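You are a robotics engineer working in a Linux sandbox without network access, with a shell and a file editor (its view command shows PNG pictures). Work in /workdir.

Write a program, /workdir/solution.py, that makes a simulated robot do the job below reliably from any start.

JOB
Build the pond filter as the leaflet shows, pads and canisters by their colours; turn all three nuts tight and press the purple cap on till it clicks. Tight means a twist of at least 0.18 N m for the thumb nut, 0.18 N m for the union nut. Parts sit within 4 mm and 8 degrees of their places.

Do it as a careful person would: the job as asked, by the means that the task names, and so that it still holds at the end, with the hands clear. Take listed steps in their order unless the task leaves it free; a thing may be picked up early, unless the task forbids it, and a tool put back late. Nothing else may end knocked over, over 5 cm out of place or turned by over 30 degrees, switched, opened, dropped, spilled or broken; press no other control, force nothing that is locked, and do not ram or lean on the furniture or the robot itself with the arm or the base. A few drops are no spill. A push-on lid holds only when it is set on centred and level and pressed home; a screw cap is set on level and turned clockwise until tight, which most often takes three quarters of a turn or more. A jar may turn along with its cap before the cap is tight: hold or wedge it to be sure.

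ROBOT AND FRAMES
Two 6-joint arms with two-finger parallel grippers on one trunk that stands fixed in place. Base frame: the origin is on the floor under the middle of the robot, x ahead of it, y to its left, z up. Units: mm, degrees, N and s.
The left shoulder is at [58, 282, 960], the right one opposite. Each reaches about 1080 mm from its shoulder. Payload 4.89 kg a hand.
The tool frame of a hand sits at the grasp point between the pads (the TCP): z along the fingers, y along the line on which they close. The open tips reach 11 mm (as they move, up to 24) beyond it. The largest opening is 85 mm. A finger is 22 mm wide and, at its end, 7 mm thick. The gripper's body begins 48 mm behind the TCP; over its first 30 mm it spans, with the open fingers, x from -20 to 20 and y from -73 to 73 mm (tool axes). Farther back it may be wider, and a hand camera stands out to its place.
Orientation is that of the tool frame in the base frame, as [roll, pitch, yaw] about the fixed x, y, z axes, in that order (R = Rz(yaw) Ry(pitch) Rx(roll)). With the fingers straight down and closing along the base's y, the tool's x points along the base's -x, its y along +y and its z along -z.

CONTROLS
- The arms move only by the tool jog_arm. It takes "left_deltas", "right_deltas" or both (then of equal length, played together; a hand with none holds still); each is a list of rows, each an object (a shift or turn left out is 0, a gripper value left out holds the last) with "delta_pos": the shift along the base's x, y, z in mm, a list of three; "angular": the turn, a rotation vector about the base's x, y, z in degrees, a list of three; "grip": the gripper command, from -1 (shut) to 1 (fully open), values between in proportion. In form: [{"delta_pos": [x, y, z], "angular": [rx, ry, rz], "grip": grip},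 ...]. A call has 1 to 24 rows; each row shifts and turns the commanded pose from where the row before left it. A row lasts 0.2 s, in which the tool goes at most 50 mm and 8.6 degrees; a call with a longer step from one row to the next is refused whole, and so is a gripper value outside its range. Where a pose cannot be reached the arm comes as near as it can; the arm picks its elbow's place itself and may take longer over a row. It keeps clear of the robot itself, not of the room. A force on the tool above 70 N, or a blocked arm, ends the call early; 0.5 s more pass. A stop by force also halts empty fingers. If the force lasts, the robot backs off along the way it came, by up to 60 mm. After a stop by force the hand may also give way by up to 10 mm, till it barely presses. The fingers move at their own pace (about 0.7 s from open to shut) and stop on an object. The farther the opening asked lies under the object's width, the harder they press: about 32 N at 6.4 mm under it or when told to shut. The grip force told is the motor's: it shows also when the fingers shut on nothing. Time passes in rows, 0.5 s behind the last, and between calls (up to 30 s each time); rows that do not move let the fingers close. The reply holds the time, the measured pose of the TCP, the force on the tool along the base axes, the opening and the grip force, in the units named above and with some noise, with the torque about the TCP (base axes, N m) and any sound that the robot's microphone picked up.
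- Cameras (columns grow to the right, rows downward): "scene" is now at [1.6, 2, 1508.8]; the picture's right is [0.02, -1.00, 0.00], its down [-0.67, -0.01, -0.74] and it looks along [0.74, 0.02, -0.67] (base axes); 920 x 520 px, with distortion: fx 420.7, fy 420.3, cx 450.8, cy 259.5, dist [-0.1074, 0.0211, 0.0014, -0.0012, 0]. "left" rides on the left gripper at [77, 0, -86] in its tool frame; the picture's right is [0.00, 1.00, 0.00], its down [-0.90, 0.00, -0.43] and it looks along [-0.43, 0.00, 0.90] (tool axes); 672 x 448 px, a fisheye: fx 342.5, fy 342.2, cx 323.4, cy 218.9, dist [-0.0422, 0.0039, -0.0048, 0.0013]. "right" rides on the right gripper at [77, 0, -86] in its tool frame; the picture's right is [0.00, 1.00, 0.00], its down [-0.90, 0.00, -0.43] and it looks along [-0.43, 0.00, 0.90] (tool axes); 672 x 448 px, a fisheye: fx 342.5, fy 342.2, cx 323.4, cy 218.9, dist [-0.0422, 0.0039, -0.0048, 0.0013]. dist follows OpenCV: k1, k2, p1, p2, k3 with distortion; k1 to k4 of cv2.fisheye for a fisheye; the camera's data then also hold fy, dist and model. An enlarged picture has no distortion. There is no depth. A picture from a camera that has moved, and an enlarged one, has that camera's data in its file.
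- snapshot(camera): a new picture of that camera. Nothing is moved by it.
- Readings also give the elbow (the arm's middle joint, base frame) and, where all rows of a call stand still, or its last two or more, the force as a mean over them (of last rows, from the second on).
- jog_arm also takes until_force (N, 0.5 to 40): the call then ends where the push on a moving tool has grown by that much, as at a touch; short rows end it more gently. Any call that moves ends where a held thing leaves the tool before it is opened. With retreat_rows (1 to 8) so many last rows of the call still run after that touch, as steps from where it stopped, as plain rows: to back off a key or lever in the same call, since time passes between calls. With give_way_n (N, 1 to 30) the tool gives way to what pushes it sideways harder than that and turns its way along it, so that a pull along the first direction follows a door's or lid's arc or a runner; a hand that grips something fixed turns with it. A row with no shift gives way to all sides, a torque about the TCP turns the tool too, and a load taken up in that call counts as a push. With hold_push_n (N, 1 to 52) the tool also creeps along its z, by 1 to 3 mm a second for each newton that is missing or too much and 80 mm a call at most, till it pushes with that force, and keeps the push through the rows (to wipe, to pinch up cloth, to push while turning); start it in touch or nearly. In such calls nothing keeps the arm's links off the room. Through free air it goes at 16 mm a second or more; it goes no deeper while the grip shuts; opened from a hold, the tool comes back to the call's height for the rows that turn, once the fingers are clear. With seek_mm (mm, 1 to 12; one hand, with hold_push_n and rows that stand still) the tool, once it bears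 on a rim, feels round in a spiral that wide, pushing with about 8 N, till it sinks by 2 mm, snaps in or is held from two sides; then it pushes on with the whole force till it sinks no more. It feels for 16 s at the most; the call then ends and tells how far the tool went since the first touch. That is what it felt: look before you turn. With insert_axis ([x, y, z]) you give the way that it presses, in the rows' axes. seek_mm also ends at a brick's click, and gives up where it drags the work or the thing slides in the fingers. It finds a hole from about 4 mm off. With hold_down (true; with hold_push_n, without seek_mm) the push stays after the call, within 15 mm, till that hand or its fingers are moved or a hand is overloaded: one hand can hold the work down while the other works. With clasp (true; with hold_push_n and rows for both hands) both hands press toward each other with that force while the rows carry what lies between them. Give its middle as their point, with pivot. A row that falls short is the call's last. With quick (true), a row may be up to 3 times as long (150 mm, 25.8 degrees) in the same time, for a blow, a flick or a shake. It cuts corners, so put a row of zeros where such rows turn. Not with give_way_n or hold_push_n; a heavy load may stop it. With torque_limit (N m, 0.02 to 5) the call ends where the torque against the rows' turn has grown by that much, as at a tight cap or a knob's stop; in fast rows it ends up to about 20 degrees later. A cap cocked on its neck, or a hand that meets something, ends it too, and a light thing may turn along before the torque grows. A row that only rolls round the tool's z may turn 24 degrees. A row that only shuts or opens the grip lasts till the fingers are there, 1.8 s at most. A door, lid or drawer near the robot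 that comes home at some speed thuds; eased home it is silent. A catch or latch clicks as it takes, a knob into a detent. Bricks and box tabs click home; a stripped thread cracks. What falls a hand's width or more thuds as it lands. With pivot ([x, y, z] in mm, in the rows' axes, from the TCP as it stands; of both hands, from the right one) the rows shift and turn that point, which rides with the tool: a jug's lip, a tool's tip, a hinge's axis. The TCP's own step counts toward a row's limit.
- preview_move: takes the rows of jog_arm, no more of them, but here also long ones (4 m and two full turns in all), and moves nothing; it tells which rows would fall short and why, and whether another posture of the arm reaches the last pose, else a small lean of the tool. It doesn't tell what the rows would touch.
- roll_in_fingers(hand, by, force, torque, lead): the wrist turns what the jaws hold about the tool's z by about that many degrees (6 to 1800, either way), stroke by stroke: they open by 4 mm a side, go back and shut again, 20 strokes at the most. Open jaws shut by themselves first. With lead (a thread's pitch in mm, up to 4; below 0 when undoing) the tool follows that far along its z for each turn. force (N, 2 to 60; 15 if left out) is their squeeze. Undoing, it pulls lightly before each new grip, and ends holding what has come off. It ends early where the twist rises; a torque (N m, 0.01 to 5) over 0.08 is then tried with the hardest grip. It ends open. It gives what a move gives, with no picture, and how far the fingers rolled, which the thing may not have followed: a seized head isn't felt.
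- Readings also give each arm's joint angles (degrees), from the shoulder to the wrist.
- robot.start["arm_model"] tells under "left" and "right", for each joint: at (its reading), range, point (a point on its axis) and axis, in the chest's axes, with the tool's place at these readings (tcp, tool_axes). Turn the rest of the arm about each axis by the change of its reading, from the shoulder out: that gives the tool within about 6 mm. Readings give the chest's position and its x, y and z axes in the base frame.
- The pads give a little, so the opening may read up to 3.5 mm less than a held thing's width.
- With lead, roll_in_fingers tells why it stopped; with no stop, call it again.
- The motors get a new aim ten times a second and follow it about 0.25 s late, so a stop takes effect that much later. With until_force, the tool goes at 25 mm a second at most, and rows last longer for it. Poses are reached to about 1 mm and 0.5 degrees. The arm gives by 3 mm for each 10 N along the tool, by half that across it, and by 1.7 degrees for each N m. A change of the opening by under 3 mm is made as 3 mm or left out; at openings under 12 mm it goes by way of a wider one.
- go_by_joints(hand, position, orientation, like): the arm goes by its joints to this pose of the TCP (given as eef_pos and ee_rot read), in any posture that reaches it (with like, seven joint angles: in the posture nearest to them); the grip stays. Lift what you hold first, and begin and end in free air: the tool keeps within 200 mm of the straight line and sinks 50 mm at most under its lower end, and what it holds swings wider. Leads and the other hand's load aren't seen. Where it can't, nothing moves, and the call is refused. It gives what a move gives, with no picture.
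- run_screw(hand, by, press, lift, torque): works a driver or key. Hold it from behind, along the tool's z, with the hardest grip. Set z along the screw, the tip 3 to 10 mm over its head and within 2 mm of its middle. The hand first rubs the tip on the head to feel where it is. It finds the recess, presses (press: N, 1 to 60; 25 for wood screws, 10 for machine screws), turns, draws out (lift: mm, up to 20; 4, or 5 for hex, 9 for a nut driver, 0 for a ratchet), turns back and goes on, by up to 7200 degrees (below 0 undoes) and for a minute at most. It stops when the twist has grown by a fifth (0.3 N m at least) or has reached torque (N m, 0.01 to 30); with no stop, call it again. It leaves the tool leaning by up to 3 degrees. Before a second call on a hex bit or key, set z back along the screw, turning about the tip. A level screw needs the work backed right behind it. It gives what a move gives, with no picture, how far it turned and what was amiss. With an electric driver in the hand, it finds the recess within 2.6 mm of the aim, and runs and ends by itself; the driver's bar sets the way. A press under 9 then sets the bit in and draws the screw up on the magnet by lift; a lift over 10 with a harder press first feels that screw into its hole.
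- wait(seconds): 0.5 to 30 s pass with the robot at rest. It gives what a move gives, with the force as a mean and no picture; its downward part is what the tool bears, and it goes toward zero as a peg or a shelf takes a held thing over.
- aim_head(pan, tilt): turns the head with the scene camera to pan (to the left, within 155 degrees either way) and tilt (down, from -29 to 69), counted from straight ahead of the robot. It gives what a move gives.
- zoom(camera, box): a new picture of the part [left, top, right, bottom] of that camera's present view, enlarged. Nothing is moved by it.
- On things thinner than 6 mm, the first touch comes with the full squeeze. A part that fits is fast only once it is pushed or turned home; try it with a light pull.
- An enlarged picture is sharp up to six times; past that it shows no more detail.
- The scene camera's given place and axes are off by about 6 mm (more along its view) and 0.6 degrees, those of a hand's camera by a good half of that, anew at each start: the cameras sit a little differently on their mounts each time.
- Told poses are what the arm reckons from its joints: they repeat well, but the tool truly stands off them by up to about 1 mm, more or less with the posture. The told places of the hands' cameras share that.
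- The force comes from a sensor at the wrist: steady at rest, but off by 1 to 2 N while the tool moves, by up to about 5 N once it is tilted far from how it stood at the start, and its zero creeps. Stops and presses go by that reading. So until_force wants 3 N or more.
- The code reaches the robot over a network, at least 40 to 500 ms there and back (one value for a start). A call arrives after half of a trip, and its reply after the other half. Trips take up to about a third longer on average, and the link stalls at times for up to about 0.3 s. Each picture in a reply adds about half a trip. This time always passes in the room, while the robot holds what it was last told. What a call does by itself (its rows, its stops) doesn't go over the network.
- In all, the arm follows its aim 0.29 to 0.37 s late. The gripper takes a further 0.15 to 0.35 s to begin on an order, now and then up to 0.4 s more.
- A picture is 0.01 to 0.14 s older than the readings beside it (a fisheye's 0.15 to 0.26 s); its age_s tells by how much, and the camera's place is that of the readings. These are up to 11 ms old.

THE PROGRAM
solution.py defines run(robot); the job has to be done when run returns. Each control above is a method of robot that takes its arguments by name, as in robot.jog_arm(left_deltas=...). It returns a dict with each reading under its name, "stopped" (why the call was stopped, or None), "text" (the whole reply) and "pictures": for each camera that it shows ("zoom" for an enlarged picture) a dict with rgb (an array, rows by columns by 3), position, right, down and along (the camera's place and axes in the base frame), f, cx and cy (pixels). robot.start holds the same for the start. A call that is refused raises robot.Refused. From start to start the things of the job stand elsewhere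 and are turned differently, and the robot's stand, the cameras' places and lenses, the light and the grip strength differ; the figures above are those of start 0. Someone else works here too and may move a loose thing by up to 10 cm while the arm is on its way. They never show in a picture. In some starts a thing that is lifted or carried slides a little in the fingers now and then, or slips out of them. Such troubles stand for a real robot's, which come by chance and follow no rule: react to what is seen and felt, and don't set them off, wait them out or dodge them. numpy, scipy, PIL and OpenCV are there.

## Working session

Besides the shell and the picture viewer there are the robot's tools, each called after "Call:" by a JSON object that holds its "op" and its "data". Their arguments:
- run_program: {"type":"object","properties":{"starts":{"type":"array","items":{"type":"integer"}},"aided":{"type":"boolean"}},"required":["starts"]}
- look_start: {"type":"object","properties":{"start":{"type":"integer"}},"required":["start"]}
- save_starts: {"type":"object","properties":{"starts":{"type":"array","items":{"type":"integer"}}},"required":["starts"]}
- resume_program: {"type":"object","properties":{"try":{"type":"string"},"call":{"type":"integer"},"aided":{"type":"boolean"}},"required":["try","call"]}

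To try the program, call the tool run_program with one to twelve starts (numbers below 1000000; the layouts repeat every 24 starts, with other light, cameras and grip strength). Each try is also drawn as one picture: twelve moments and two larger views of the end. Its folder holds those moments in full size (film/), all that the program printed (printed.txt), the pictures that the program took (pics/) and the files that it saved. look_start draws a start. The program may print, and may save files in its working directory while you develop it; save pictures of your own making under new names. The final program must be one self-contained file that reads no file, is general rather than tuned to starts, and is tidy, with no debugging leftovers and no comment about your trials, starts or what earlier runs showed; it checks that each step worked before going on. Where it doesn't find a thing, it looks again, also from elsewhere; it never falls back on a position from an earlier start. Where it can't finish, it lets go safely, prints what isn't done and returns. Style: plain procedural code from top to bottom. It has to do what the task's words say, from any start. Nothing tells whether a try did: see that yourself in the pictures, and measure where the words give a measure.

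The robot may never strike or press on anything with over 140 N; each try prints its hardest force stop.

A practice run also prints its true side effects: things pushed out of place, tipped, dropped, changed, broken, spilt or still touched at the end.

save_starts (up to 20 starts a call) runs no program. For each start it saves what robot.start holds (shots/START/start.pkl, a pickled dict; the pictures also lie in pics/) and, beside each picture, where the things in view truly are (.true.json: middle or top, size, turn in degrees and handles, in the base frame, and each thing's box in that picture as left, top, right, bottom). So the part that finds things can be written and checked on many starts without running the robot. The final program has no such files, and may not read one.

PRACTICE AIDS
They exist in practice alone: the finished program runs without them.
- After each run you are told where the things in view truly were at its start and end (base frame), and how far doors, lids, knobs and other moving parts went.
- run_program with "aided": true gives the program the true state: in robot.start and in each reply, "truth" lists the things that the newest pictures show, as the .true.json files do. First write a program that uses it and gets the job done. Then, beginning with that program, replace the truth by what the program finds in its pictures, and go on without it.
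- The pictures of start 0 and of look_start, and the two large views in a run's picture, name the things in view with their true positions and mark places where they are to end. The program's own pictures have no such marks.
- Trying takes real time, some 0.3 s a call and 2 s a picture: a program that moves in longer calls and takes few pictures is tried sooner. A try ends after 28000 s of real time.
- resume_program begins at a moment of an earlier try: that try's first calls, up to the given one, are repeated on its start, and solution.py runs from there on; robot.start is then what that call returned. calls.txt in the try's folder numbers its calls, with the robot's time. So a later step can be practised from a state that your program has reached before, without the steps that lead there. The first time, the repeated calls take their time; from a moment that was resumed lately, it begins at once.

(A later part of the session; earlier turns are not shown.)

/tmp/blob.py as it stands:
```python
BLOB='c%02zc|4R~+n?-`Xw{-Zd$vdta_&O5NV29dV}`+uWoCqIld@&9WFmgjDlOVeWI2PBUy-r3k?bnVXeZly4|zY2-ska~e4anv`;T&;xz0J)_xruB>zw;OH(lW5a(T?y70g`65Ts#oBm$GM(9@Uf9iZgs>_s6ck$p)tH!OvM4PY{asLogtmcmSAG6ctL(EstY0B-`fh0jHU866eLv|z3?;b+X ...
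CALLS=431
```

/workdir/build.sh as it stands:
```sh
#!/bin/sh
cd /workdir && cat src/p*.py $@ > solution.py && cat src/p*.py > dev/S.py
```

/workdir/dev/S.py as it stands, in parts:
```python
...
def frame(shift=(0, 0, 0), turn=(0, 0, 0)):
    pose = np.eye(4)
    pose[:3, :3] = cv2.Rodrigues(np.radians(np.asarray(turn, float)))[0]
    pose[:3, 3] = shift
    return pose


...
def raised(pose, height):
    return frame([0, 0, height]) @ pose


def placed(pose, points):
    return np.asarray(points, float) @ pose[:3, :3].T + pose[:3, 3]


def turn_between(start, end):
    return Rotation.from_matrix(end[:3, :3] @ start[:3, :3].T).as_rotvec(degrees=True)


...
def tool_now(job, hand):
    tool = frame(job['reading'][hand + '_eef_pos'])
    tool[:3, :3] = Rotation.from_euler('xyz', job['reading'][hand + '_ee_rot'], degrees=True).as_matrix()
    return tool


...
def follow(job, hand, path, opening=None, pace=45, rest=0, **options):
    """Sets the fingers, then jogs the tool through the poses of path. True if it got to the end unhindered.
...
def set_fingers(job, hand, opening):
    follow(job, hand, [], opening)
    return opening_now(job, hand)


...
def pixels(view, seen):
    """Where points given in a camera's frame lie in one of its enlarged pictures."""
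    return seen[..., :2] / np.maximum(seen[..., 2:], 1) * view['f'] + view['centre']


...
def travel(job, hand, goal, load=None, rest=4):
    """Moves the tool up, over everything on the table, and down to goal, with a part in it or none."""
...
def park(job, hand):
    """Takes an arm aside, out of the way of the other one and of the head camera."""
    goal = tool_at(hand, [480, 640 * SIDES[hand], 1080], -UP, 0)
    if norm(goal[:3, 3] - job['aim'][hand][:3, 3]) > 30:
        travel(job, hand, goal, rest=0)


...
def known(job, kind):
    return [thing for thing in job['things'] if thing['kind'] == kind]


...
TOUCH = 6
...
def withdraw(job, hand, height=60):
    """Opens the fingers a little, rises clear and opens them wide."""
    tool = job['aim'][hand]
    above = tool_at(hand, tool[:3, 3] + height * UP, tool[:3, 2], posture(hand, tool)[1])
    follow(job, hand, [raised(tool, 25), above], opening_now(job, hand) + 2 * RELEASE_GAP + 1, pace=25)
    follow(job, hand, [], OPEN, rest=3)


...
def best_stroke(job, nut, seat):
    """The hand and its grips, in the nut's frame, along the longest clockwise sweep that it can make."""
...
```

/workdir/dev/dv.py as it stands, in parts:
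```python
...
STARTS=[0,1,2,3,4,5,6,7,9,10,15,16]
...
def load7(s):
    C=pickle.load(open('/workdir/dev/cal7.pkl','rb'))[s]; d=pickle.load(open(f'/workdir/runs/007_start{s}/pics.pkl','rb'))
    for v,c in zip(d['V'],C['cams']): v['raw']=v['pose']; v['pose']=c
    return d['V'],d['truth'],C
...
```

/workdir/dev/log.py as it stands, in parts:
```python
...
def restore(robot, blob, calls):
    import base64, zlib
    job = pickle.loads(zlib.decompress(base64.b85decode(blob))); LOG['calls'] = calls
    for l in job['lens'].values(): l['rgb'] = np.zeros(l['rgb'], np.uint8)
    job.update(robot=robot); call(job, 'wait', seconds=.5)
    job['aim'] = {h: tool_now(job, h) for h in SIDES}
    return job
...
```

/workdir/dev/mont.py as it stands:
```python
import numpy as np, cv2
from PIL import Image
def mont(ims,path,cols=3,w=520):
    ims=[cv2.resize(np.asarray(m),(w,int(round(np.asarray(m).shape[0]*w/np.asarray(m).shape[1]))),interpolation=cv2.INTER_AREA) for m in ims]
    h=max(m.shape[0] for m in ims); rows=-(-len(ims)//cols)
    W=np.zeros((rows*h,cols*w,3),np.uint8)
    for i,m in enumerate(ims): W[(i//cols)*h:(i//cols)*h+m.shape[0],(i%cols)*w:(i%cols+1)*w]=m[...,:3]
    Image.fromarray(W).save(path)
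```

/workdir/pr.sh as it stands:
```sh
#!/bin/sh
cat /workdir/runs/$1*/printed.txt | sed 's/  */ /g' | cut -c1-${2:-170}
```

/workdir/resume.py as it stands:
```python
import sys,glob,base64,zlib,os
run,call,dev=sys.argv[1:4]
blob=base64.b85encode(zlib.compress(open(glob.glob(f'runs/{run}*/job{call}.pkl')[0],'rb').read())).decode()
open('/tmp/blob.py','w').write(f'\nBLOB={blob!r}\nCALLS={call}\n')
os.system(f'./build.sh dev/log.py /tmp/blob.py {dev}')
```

```bash
cd /workdir && ./pr.sh 018 330
```

```text
above [882.4, -93.0, 914.7] [-176.3, 16.2, -166.0] [0.2, 1.6, -0.9] [-0.2, -0.05, -0.07] 0.0 1079.2 None [] ['stopped', 'text', 'truth', 'pictures']
touch [882.3, -92.9, 910.7] [-175.8, 16.1, -165.8] [0.6, 0.7, 1.1] [-0.07, 0.05, -0.03] 0.0 1080.6 stopped in row 1 (right hand): the force on the tool changed by as much as was asked; the commanded pose now lies on the row's line, as far along as the tool got ["stopped in row 1 (right hand): the force on the tool changed by as 
push 10 [881.8, -92.7, 910.2] [-175.9, 16.3, -165.8] [-0.6, 0.5, 10.2] [-0.09, 0.14, -0.03] 0.0 1083.0 None [] ['stopped', 'text', 'truth', 'pictures']
 truth [([889.0, -92.0, 862.0], -16.0, 1, [840.0, 885.0], [40.0, 40.0, 44.0])]
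 ~ 437 heard: snap
push 20 [882.0, -92.8, 909.1] [-175.8, 16.5, -165.8] [-1.4, 0.1, 20.8] [-0.2, 0.21, -0.06] 0.0 1085.8 None ['heard: snap'] ['stopped', 'text', 'heard', 'truth', 'pictures']
 truth [([889.0, -92.0, 861.0], -16.0, 0, [839.0, 883.0], [40.0, 40.0, 44.0])]
push 30 [881.9, -92.8, 909.0] [-175.8, 16.7, -165.8] [-3.3, -0.4, 29.0] [-0.21, 0.26, -0.05] 0.0 1088.6 None [] ['stopped', 'text', 'truth', 'pictures']
 truth [([889.0, -92.0, 861.0], -16.0, 0, [839.0, 883.0], [40.0, 40.0, 44.0])]
push 40 [881.9, -92.8, 908.9] [-175.7, 17.0, -165.8] [-5.3, -0.8, 41.3] [-0.35, 0.4, -0.08] 0.0 1091.4 None [] ['stopped', 'text', 'truth', 'pictures']
 truth [([889.0, -92.0, 861.0], -16.0, 0, [839.0, 883.0], [40.0, 40.0, 44.0])]
push 50 [881.8, -92.8, 908.9] [-175.7, 17.2, -165.8] [-7.0, -1.5, 50.5] [-0.36, 0.38, -0.07] 0.0 1094.2 None [] ['stopped', 'text', 'truth', 'pictures']
 truth [([889.0, -92.0, 861.0], -16.0, 0, [839.0, 883.0], [40.0, 40.0, 44.0])]
 truth [([889.0, -92.0, 861.0], -16.0, 0, [839.0, 883.0], [40.0, 40.0, 44.0])]
 stroke left 0 0.0 -165.0
shut [889.6, 82.8, 869.2] [179.8, 0.2, 179.8] [0.6, 0.7, 1.5] [-0.04, 0.07, 0.0] 35.5 1117.5 None [] ['stopped', 'text', 'truth', 'pictures']
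turn 0 [889.6, 82.8, 869.2] [179.8, 0.2, 178.9] [0.8, 0.6, 1.3] [-0.1, 0.13, 0.08] 35.5 1119.0 None [] ['stopped', 'text', 'truth', 'pictures']
 truth [([890.0, 83.0, 851.0], -146.0, 0, [842.0, 860.0], [36.0, 36.0, 18.0])]
turn 1 [889.6, 82.8, 869.2] [179.8, 0.2, 178.1] [0.6, 0.7, 1.1] [-0.11, 0.08, 0.09] 35.5 1120.9 None [] ['stopped', 'text', 'truth', 'pictures']
 truth [([890.0, 83.0, 851.0], -146.0, 0, [842.0, 860.0], [36.0, 36.0, 18.0])]
turn 2 [889.6, 82.8, 869.2] [179.8, 0.2, 177.0] [0.5, 1.2, 1.0] [-0.17, 0.12, 0.12] 35.5 1122.7 None [] ['stopped', 'text', 'truth', 'pictures']
 truth [([890.0, 83.0, 851.0], -148.0, 0, [842.0, 860.0], [36.0, 36.0, 18.0])]
turn 3 [889.5, 82.8, 869.1] [179.7, 0.2, 176.0] [1.4, -1.6, 0.8] [0.1, 0.09, 0.02] 35.5 1124.5 None [] ['stopped', 'text', 'truth', 'pictures']
 truth [([890.0, 83.0, 851.0], -148.0, 0, [842.0, 860.0], [36.0, 36.0, 18.0])]
turn 4 [889.5, 82.8, 869.1] [179.7, 0.2, 175.0] [0.0, 1.2, 1.3] [-0.45, 0.17, 0.11] 35.5 1126.4 None [] ['stopped', 'text', 'truth', 'pictures']
 truth [([890.0, 83.0, 851.0], -149.0, 0, [842.0, 860.0], [36.0, 36.0, 18.0])]
turn 5 [889.4, 82.8, 869.1] [179.6, 0.2, 174.1] [-0.1, 0.2, 1.2] [-0.43, 0.07, 0.11] 35.5 1128.1 None [] ['stopped', 'text', 'truth', 'pictures']
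 truth [([890.0, 83.0, 851.0], -150.0, 0, [842.0, 860.0], [36.0, 36.0, 18.0])]
turn 6 [889.3, 82.8, 869.0] [179.6, 0.2, 173.2] [0.3, 1.6, 1.1] [0.17, 0.16, 0.17] 35.5 1130.0 None [] ['stopped', 'text', 'truth', 'pictures']
 truth [([890.0, 83.0, 851.0], -150.0, 0, [842.0, 860.0], [36.0, 36.0, 18.0])]
turn 7 [889.3, 82.8, 869.0] [179.6, 0.2, 172.3] [1.0, -0.7, 1.0] [0.22, 0.08, 0.06] 35.5 1131.8 None [] ['stopped', 'text', 'truth', 'pictures']
 truth [([890.0, 83.0, 851.0], -150.0, 0, [842.0, 860.0], [36.0, 36.0, 18.0])]
turn 8 [889.3, 82.8, 869.0] [179.6, 0.2, 171.4] [1.0, 0.4, 0.7] [0.01, 0.08, 0.26] 35.5 1133.7 None [] ['stopped', 'text', 'truth', 'pictures']
 truth [([890.0, 83.0, 851.0], -150.0, 0, [842.0, 860.0], [36.0, 36.0, 18.0])]
turn 9 [889.3, 82.8, 868.9] [179.6, 0.2, 170.4] [1.0, -0.7, 0.9] [0.2, 0.06, 0.11] 35.5 1135.5 None [] ['stopped', 'text', 'truth', 'pictures']
 truth [([890.0, 83.0, 851.0], -151.0, 0, [842.0, 860.0], [36.0, 36.0, 18.0])]
turn 10 [889.3, 82.8, 868.9] [179.6, 0.2, 169.2] [1.0, 0.0, 0.9] [0.21, 0.1, 0.06] 35.1 1137.3 None [] ['stopped', 'text', 'truth', 'pictures']
 truth [([890.0, 83.0, 851.0], -151.0, 0, [842.0, 860.0], [36.0, 36.0, 18.0])]
turn 11 [889.1, 82.9, 868.9] [179.8, 0.3, 168.1] [0.7, 0.1, 1.1] [0.11, 0.06, 0.11] 35.1 1139.2 None [] ['stopped', 'text', 'truth', 'pictures']
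 truth [([890.0, 83.0, 851.0], -151.0, 0, [842.0, 860.0], [36.0, 36.0, 18.0])]
turn 12 [889.1, 82.9, 868.9] [179.8, 0.3, 167.2] [0.7, 0.1, 0.9] [0.15, 0.08, 0.1] 35.1 1141.0 None [] ['stopped', 'text', 'truth', 'pictures']
 truth [([890.0, 83.0, 851.0], -151.0, 0, [842.0, 860.0], [36.0, 36.0, 18.0])]
turn 13 [889.2, 82.9, 868.9] [179.7, 0.3, 166.1] [0.5, 1.3, 1.6] [-0.55, 0.15, 0.09] 34.8 1142.9 None [] ['stopped', 'text', 'truth', 'pictures']
 truth [([890.0, 83.0, 851.0], -151.0, 0, [842.0, 860.0], [36.0, 36.0, 18.0])]
 
```

```bash
cd /workdir && cat dev/e7.py; ./pr.sh 014 200 | tail -60
```

```text
@guarded
def run(robot):
    job = restore(robot,BLOB,CALLS); spy('lid')
    install(job,STEPS[11]); KK[0]='thumb'
    install(job,STEPS[12])
645.0 None [-0.23, -0.26, 0.02] [-0.4, -3.3, -1.1] 28.1 867.3 139.7 [(-17.0, 812.0)] []
654.7 None [0.02, -0.38, 0.03] [-1.7, -3.8, -1.5] 27.4 866.2 139.8 [(63.0, 811.0)] []
 !! 238 stopped in row 11 (right hand): the torque grew by the amount asked; the commanded pose is now the measured one []
662.8 stopped in row 11 (right hand): the torque grew by the amount asked; the commanded pose is now the measured one [0.24, 0.11, -0.12] [-0.5, -1.5, -0.6] 27.8 866.2 14.9 [(-85.0, 811.0)] ['stopped 
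669.3 None [-0.35, 0.21, -0.03] [-1.0, -1.6, -0.9] 28.1 866.5 -141.4 [(-85.0, 811.0)] []
671.1 None [-0.09, 0.01, 0.14] [-4.2, -3.1, -0.2] 28.1 866.5 -139.7 [(-87.0, 811.0)] []
672.9 None [-0.2, -0.02, 0.2] [-3.2, -1.7, -1.4] 28.1 866.5 -137.4 [(-89.0, 811.0)] []
674.9 None [-0.36, 0.12, 0.2] [-4.4, -3.3, -0.4] 28.1 866.5 -135.7 [(-90.0, 811.0)] []
676.7 None [-0.09, -0.05, 0.2] [-2.5, -3.3, -1.0] 28.1 866.4 -133.5 [(-92.0, 811.0)] []
678.6 None [-0.16, -0.1, 0.24] [-1.6, -2.8, 0.1] 28.1 866.4 -130.5 [(-95.0, 811.0)] []
680.4 None [-0.5, 0.22, 0.18] [0.6, -2.3, -0.4] 28.1 866.4 -127.6 [(-97.0, 811.0)] []
682.2 None [-0.24, 0.01, 0.25] [0.7, -2.7, -0.5] 28.1 866.4 -124.6 [(-99.0, 811.0)] []
684.0 None [-0.1, -0.1, 0.24] [-0.4, -3.2, -1.0] 27.8 866.4 -121.8 [(-100.0, 811.0)] []
685.9 None [-0.22, 0.07, 0.22] [-2.6, -3.1, -1.4] 27.4 866.3 -116.5 [(-100.0, 811.0)] []
687.6 None [-0.35, 0.14, 0.39] [-3.4, -1.0, -1.3] 27.4 866.3 -111.9 [(-103.0, 811.0)] []
689.4 None [-0.09, -0.06, 0.46] [-4.3, -4.1, -1.1] 27.4 866.2 -106.6 [(-107.0, 811.0)] []
691.2 None [-0.15, 0.18, 0.57] [-0.8, -1.0, 0.2] 27.8 866.2 -96.7 [(-113.0, 811.0)] []
693.0 None [-0.16, 0.01, 0.42] [-2.4, -1.3, -0.7] 28.1 866.0 -86.6 [(-114.0, 811.0)] []
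694.8 None [-0.05, 0.11, 0.2] [-3.3, -1.7, -0.7] 27.8 865.6 -76.1 [(-114.0, 811.0)] []
696.8 None [-0.16, 0.02, 0.45] [-0.1, -0.5, -1.1] 28.1 865.1 -56.5 [(-115.0, 811.0)] []
699.5 None [-0.1, 0.14, 0.51] [0.7, 1.5, -0.8] 27.8 865.0 -36.4 [(-115.0, 811.0)] []
702.2 None [-0.04, 0.01, 0.26] [-4.2, 0.7, -0.8] 27.8 865.1 -15.9 [(-116.0, 811.0)] []
704.0 None [0.27, 0.09, 0.4] [-0.5, 0.5, -2.3] 28.1 865.8 3.7 [(-116.0, 811.0)] []
706.8 None [-0.08, -0.04, 0.01] [-0.2, 0.6, -1.4] 38.5 865.8 4.5 [(-116.0, 811.0)] []
 
```

```bash
cd /workdir && cat > dev/e11.py <<'E'
@guarded
def run(robot):
    job = restore(robot,BLOB,CALLS); h='right'
    def tr(k,cam='scene'): return [(t['yaw'],t['foot_top_z'][0]) for t in call(job,'snapshot',camera=cam)['truth'] if k in t['name']]
    nut=known(job,'union nut')[0]
    h,grips=best_stroke(job,nut,nut['pose']); axis=frame(nut['pose'][:3,3])
    park(job,'right' if h=='left' else 'left')
    travel(job, h, raised(axis @ grips[0], 28))
    follow(job, h, [raised(axis @ grips[0], 20), axis @ grips[0]], 45, until_force=TOUCH)
    print(call(job,'wait',seconds=1)['text'])
    set_fingers(job,h,0)
    for k in range(14):
        a=call(job,'jog_arm',**{h+'_deltas':[{'angular':[0,0,-3.75]},{},{},{},{},{}]})[h+'_torque']
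        w=[call(job,'wait',seconds=1)[h+'_torque'] for _ in range(3)]
        print(k,a,*w,job['reading'][h+'_width'],job['reading'][h+'_ee_rot'],tr('union',h))
        if np.mean(w,0)[2]>.55: break
    job['aim'][h]=tool_now(job,h); withdraw(job,h); print(tr('union',h))
E
python resume.py 017 431 dev/e11.py
```

```text
(no output)
```

Call:
{"op": "resume_program", "data": {"try": "017_start0", "call": 431, "aided": true}}

```text
start 0: the program ran to its end; ended at 1208 s after 79 calls; force stops 0; side effects: none; picture: runs/019_start0/film.png
truly, at the start (base frame, mm): filter brush middle [690.0, 200.0, 781.0], turned 145.0 degrees; filter brush middle [724.0, 411.0, 781.0], turned -7.0 degrees; filter brush middle [667.0, 332.0, 781.0], turned -127.0 degrees; filter brush middle [723.0, 510.0, 781.0], turned 141.0 degrees; slotted plate middle [992.0, 363.0, 787.0], turned -116.0 degrees; slotted plate middle [970.0, 320.0, 787.0], turned -116.0 degrees; coarse foam pad middle [747.0, 240.0, 781.0], turned 6.0 degrees; medium foam pad middle [867.0, 191.0, 781.0], turned -93.0 degrees; fine foam pad middle [803.0, 292.0, 781.0], turned 0.0 degrees; zeolite canister middle [697.0, -240.0, 781.0], turned 154.0 degrees; carbon canister middle [718.0, -406.0, 781.0], turned 136.0 degrees; filter lid middle [715.0, 0.0, 769.0], turned -90.0 degrees; quartz sleeve middle [785.0, -217.0, 792.0], turned -72.0 degrees; ultraviolet lamp middle [945.0, -314.0, 796.0], turned -71.0 degrees; hose tail middle [967.0, -379.0, 794.0], turned -71.0 degrees; thumb nut middle [713.0, -344.0, 753.0], turned 177.0 degrees
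truly, at the end (base frame, mm): filter lid middle [889.0, 0.0, 835.0], turned -90.0 degrees; hose tail middle [890.0, 82.0, 865.0], turned 14.0 degrees; thumb nut middle [889.0, -141.0, 834.0], turned -107.0 degrees; thumb nut middle [891.0, 141.0, 834.0], turned 70.0 degrees; lamp cap middle [889.0, -93.0, 862.0], turned -16.0 degrees; union nut middle [890.0, 83.0, 851.0], turned -159.0 degrees; filter tank middle [890.0, 0.0, 781.0], turned -90.0 degrees; filter leaflet middle [1075.0, 31.0, 873.0], turned -88.0 degrees; plate holder middle [982.0, 344.0, 750.0], turned -116.0 degrees; tube holder middle [945.0, -314.0, 760.0], turned -71.0 degrees
```

```bash
cd /workdir && ./pr.sh 019 330 | grep -v '^right\|^chest\|^head'
```

```text
 stroke left 0 0.0 -165.0
time: 1091.4
left_eef_pos: [888.8, 82.5, 869.6]
left_ee_rot: [179.9, 0.3, -179.9]
left_ft_force: [0.5, 0.1, 0.5]
left_mean force: [0.71, 0.33, 0.63]
left_torque: [-0.02, 0.07, 0.02]
left_width: 45.1
left_grip_force: 0.1
left_joint angles: [13.6, 67.3, 0.0, 24.6, 92.2, 90.1, 13.7]
left_elbow: [439.1, 321.1, 1124.3]
0 [0.23, 0.07, 0.15] [0.27, 0.11, 0.09] [0.05, 0.03, 0.09] [-0.3, 0.06, 0.05] 35.5 [-179.8, 0.4, 176.1] [(-148.0, 842.0)]
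1 [0.25, 0.04, 0.08] [-0.25, 0.02, 0.03] [0.39, 0.04, -0.13] [0.22, 0.04, -0.11] 35.5 [-179.9, 0.2, 172.3] [(-151.0, 842.0)]
2 [0.2, 0.11, 0.09] [0.27, 0.12, -0.14] [-0.39, 0.06, -0.06] [0.3, 0.12, -0.16] 35.1 [-179.9, 0.2, 168.5] [(-150.0, 842.0)]
3 [0.01, 0.22, 0.23] [-0.43, 0.24, 0.08] [0.14, -0.02, -0.09] [-0.39, 0.11, -0.01] 34.8 [180.0, 0.1, 164.8] [(-151.0, 842.0)]
4 [0.19, 0.12, 0.27] [-0.54, 0.34, 0.16] [0.24, -0.1, -0.04] [-0.36, 0.26, 0.19] 34.8 [179.9, 0.0, 161.3] [(-153.0, 842.0)]
5 [-0.41, 0.2, 0.38] [-0.44, 0.37, 0.34] [0.38, -0.13, 0.12] [0.35, -0.1, 0.12] 34.8 [-180.0, 0.0, 157.9] [(-156.0, 842.0)]
6 [0.33, -0.2, 0.38] [0.27, -0.19, 0.21] [0.03, -0.07, 0.15] [0.01, -0.06, 0.11] 35.1 [-179.9, 0.0, 154.2] [(-158.0, 842.0)]
7 [0.22, -0.15, 0.34] [-0.06, 0.15, 0.4] [0.28, -0.17, 0.13] [0.25, -0.09, 0.2] 35.5 [-179.9, 0.0, 150.1] [(-159.0, 842.0)]
8 [0.11, 0.01, 0.35] [-0.14, 0.24, 0.36] [-0.11, 0.21, 0.29] [0.02, 0.13, 0.25] 35.5 [-179.9, 0.0, 146.3] [(-159.0, 842.0)]
9 [0.28, -0.17, 0.09] [-0.06, 0.17, 0.26] [-0.31, 0.33, 0.12] [0.29, -0.19, -0.05] 35.9 [-179.9, 0.0, 142.7] [(-159.0, 842.0)]
10 [-0.03, 0.02, 0.36] [0.22, -0.17, -0.01] [0.1, -0.16, -0.08] [-0.35, 0.3, 0.06] 35.9 [180.0, 0.0, 138.5] [(-159.0, 842.0)]
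11 [-0.34, 0.26, 0.06] [0.26, -0.18, -0.09] [-0.3, 0.23, -0.03] [0.24, -0.17, -0.15] 35.5 [-179.9, 0.0, 134.9] [(-159.0, 842.0)]
12 [-0.18, 0.2, 0.15] [0.27, -0.21, -0.18] [0.07, 0.01, -0.06] [-0.31, 0.22, -0.16] 35.1 [-180.0, 0.0, 131.0] [(-159.0, 842.0)]
13 [-0.37, 0.34, 0.09] [0.04, -0.09, -0.08] [-0.29, 0.16, -0.09] [0.31, -0.3, -0.16] 34.8 [-179.9, 0.0, 127.3] [(-159.0, 842.0)]
[(-159.0, 842.0)]
 
```

```bash
cd /workdir && cat > dev/e11.py <<'E'
@guarded
def run(robot):
    job = restore(robot,BLOB,CALLS); h='right'
    def tr(k,cam='scene'): return [(t['yaw'],t['foot_top_z'][0]) for t in call(job,'snapshot',camera=cam)['truth'] if k in t['name']]
    nut=known(job,'union nut')[0]
    h,grips=best_stroke(job,nut,nut['pose']); axis=frame(nut['pose'][:3,3])
    park(job,'right' if h=='left' else 'left')
    travel(job, h, raised(axis @ grips[0], 28))
    follow(job, h, [raised(axis @ grips[0], 20), axis @ grips[0]], 45, until_force=TOUCH)
    for dz in (0,-4,5):
        follow(job,h,[raised(axis@grips[0],dz)],45)
        for o in (33.5,30.5,0):
            set_fingers(job,h,o); w=[call(job,'wait',seconds=.5)[h+'_torque'] for _ in range(8)]
            print(dz,o,job['reading'][h+'_width'],job['reading'][h+'_grip_force'],np.mean(w,0),np.std(w,0))
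        set_fingers(job,h,45)
    follow(job,h,[axis@grips[0]],45)
    for lim in (.3,.3,.4,.4,.5,.5,.6,.6,2,2):
        path=[axis@g for g in grips]
        ok=follow(job,h,path[1:],0,torque_limit=lim); r=job['reading']
        done = int(np.argmin([norm(turn_between(tool, job['aim'][h])) for tool in path]))
        follow(job, h, [axis @ grip for grip in grips[:max(done, 1):3][::-1]], 45, quick=True)
        print(lim,ok,done,r[h+'_torque'],r[h+'_width'],tr('union',h))
    job['aim'][h]=tool_now(job,h); withdraw(job,h); print(tr('union',h))
E
python resume.py 017 431 dev/e11.py
```

```text
(no output)
```

Call:
{"op": "resume_program", "data": {"try": "017_start0", "call": 431, "aided": true}}

```text
start 0: the program ran to its end; ended at 1262 s after 125 calls; force stops 0; side effects: none; picture: runs/020_start0/film.png
truly, at the start (base frame, mm): filter brush middle [690.0, 200.0, 781.0], turned 145.0 degrees; filter brush middle [724.0, 411.0, 781.0], turned -7.0 degrees; filter brush middle [667.0, 332.0, 781.0], turned -127.0 degrees; filter brush middle [723.0, 510.0, 781.0], turned 141.0 degrees; slotted plate middle [992.0, 363.0, 787.0], turned -116.0 degrees; slotted plate middle [970.0, 320.0, 787.0], turned -116.0 degrees; coarse foam pad middle [747.0, 240.0, 781.0], turned 6.0 degrees; medium foam pad middle [867.0, 191.0, 781.0], turned -93.0 degrees; fine foam pad middle [803.0, 292.0, 781.0], turned 0.0 degrees; zeolite canister middle [697.0, -240.0, 781.0], turned 154.0 degrees; carbon canister middle [718.0, -406.0, 781.0], turned 136.0 degrees; filter lid middle [715.0, 0.0, 769.0], turned -90.0 degrees; quartz sleeve middle [785.0, -217.0, 792.0], turned -72.0 degrees; ultraviolet lamp middle [945.0, -314.0, 796.0], turned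 -71.0 degrees; hose tail middle [967.0, -379.0, 794.0], turned -71.0 degrees; thumb nut middle [713.0, -344.0, 753.0], turned 177.0 degrees
truly, at the end (base frame, mm): filter lid middle [889.0, 0.0, 835.0], turned -90.0 degrees; hose tail middle [890.0, 82.0, 865.0], turned 14.0 degrees; thumb nut middle [890.0, -141.0, 834.0], turned -107.0 degrees; thumb nut middle [891.0, 141.0, 834.0], turned 70.0 degrees; lamp cap middle [889.0, -93.0, 862.0], turned -16.0 degrees; union nut middle [889.0, 83.0, 851.0], turned -159.0 degrees; filter tank middle [890.0, 0.0, 781.0], turned -90.0 degrees; filter leaflet middle [1075.0, 31.0, 873.0], turned -88.0 degrees; plate holder middle [982.0, 344.0, 750.0], turned -116.0 degrees; tube holder middle [945.0, -314.0, 760.0], turned -71.0 degrees
```

```bash
cd /workdir && ./pr.sh 020 130 | grep -v '^right\|^chest\|^head'
```

```text
 stroke left 0 0.0 -165.0
0 33.5 35.5 18.2 [-0.05 0.11 0.02] [0.01 0.02 0.01]
0 30.5 35.5 18.1 [-0.06 0.11 0.03] [0.01 0.01 0.01]
0 0 35.5 31.3 [-0.06 0.12 0.02] [0.03 0.02 0. ]
-4 33.5 35.5 18.0 [-0.1 0.11 0.02] [0.01 0.01 0.01]
-4 30.5 35.5 17.8 [-0.11 0.1 0.02] [0.02 0.01 0.01]
-4 0 35.5 31.1 [-0.09 0.12 0.02] [0.02 0.02 0.01]
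5 33.5 35.5 17.7 [-0.09 0.06 -0.01] [0.01 0.01 0.01]
5 30.5 35.5 17.7 [-0.08 0.04 -0.01] [0.01 0.01 0.01]
5 0 35.5 30.5 [-0.07 0.03 -0.01] [0.02 0.01 0.01]
 !! 524 stopped in row 5 (left hand): the torque grew by the amount asked; the commanded pose is now the measured one []
0.3 False 3 [-0.1, -0.05, -0.37] 34.8 [(-153.0, 842.0)]
 !! 527 stopped in row 3 (left hand): the torque grew by the amount asked; the commanded pose is now the measured one []
0.3 False 0 [-0.01, 0.11, -0.16] 35.9 [(-149.0, 842.0)]
 !! 530 stopped in row 5 (left hand): the torque grew by the amount asked; the commanded pose is now the measured one []
0.4 False 3 [0.03, -0.02, -0.38] 34.8 [(-154.0, 842.0)]
 !! 533 stopped in row 3 (left hand): the torque grew by the amount asked; the commanded pose is now the measured one []
0.4 False 0 [-0.03, 0.05, -0.13] 35.9 [(-148.0, 842.0)]
 !! 536 stopped in row 5 (left hand): the torque grew by the amount asked; the commanded pose is now the measured one []
0.5 False 3 [0.26, 0.0, -0.39] 34.8 [(-154.0, 842.0)]
 !! 539 stopped in row 6 (left hand): the torque grew by the amount asked; the commanded pose is now the measured one []
0.5 False 3 [-0.13, 0.03, -0.51] 34.8 [(-156.0, 842.0)]
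 !! 542 stopped in row 6 (left hand): the torque grew by the amount asked; the commanded pose is now the measured one []
0.6 False 3 [-0.2, 0.12, -0.19] 34.8 [(-158.0, 842.0)]
 !! 545 stopped in row 7 (left hand): the torque grew by the amount asked; the commanded pose is now the measured one []
0.6 False 3 [-0.02, 0.03, -0.13] 35.1 [(-158.0, 842.0)]
2 True 22 [0.04, 0.02, 0.31] 35.5 [(-158.0, 842.0)]
2 True 22 [0.01, 0.03, 0.33] 35.5 [(-159.0, 842.0)]
[(-159.0, 842.0)]
 
```

```bash
cd /workdir && cat dev/dv.py dev/show.py; ls runs/007_start3 runs/007_start3/pics | head -50; ls pics | head -50
```

```text
import sys,pickle,time
sys.path.insert(0,'/workdir/dev')
from S import *
from mont import mont
np.set_printoptions(precision=2,suppress=True,linewidth=200)
STARTS=[0,1,2,3,4,5,6,7,9,10,15,16]
def draw(v,things,k=1,im=None,col=(0,255,0),step=2):
    if im is None: im=cv2.resize(v['rgb'],None,fx=k,fy=k,interpolation=cv2.INTER_CUBIC)
    for shape,pose in things:
        T=inv(v['pose'])@pose; eye=inv(T)[:3,3]; P,_=outline(shape,eye,step); Q=placed(T,P)
        ok=in_sight(v,Q)&~hidden(P,eye,shape)
        for x,y in pixels(v,Q[ok]): cv2.circle(im,(int(((x+.5)*k-.5)*16),int(((y+.5)*k-.5)*16)),12,col,-1,cv2.LINE_AA,4)
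    return im
def six(T): return np.r_[T[:3,3],turn_between(np.eye(4),T)]
KIND={'filter brush':'brush','slotted plate':'plate','coarse foam pad':'blue pad','medium foam pad':'green pad','fine foam pad':'red pad','zeolite canister':'white canister','carbon canister':'black canister','filter lid':'lid','quartz sleeve':'sleeve','ultraviolet lamp':'lamp','hose tail':'hose tail','thumb nut':'thumb nut'}
def true_pose(t): return frame([*t['centre'][:2],t['foot_top_z'][0]],[0,0,t['yaw']+90])
def load7(s):
    C=pickle.load(open('/workdir/dev/cal7.pkl','rb'))[s]; d=pickle.load(open(f'/workdir/runs/007_start{s}/pics.pkl','rb'))
    for v,c in zip(d['V'],C['cams']): v['raw']=v['pose']; v['pose']=c
    return d['V'],d['truth'],C
def loadlog(run):
    import glob
    L=pickle.load(open(glob.glob(f'/workdir/runs/{run}*/log.pkl')[0],'rb'))
    for v in L['views']:
        v['rgb']=cv2.imdecode(v['rgb'],1)[...,::-1].copy()
        if v['camera'] in SIDES: v['blinds']=[(gripper_shape(v['opening']+g),v['told']@frame([1,0,1])) for g in(-1,3)]
    return L
from dv import *
L=loadlog(sys.argv[1]); ims=[]
for n in map(int,sys.argv[3:]):
    v=L['views'][n]; F=[f for f in L['fits'] if f[0]==n and f[1]]; seen=set(); th=[]
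    for f in F:
        if f[1][0] not in seen: th.append((SHAPES[f[1][0]],f[3])); seen.add(f[1][0])
    im=draw(v,th,1); cv2.putText(im,str(n),(5,25),0,.9,(255,255,0),2); ims.append(im)
c=int(sys.argv[2]); mont(ims,'/workdir/pics/a.png',c,min(ims[0].shape[1],1500//c))
runs/007_start3:
calls.txt
film
film.png
pics
pics.pkl
printed.txt
solution.py

runs/007_start3/pics:
000_left.json
000_left.png
000_right.json
000_right.png
000_scene.json
000_scene.png
004_zoom.json
004_zoom.png
005_zoom.json
005_zoom.png
006_zoom.json
006_zoom.png
007_zoom.json
007_zoom.png
010_zoom.json
010_zoom.png
012_zoom.json
012_zoom.png
015_zoom.json
015_zoom.png
017_zoom.json
017_zoom.png
023_zoom.json
023_zoom.png
025_zoom.json
025_zoom.png
028_zoom.json
028_zoom.png
030_zoom.json
030_zoom.png
a.png
b.png
m1.png
m2.png
m_brush.png
m_lamp.png
```

```bash
cd /workdir && cat > /tmp/lf.py <<'E'
import sys,glob,json; sys.path.insert(0,'dev')
from dv import *
ims=[]
for s in STARTS:
    V,tr,C=load7(s)
    best=None
    for v in V:
        if v['camera']!='scene': continue
        B=C['box'] if 'box' in C else None
        P=placed(B,[[80,230,0],[80,-230,0],[260,230,270],[260,-230,270]])
        q=pixels(v,placed(inv(v['pose']),P)); lo=np.clip(q.min(0),0,[920,518]).astype(int); hi=np.clip(q.max(0),0,[920,518]).astype(int)
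        a=np.prod(hi-lo)
        if best is None or a>best[0]: best=(a,v['rgb'][lo[1]:hi[1],lo[0]:hi[0]])
    ims.append(cv2.resize(best[1],(500,300),interpolation=cv2.INTER_CUBIC))
mont(ims,'pics/a.png',3,500)
E
OPENBLAS_NUM_THREADS=1 python /tmp/lf.py
```

```text
(no output)
```

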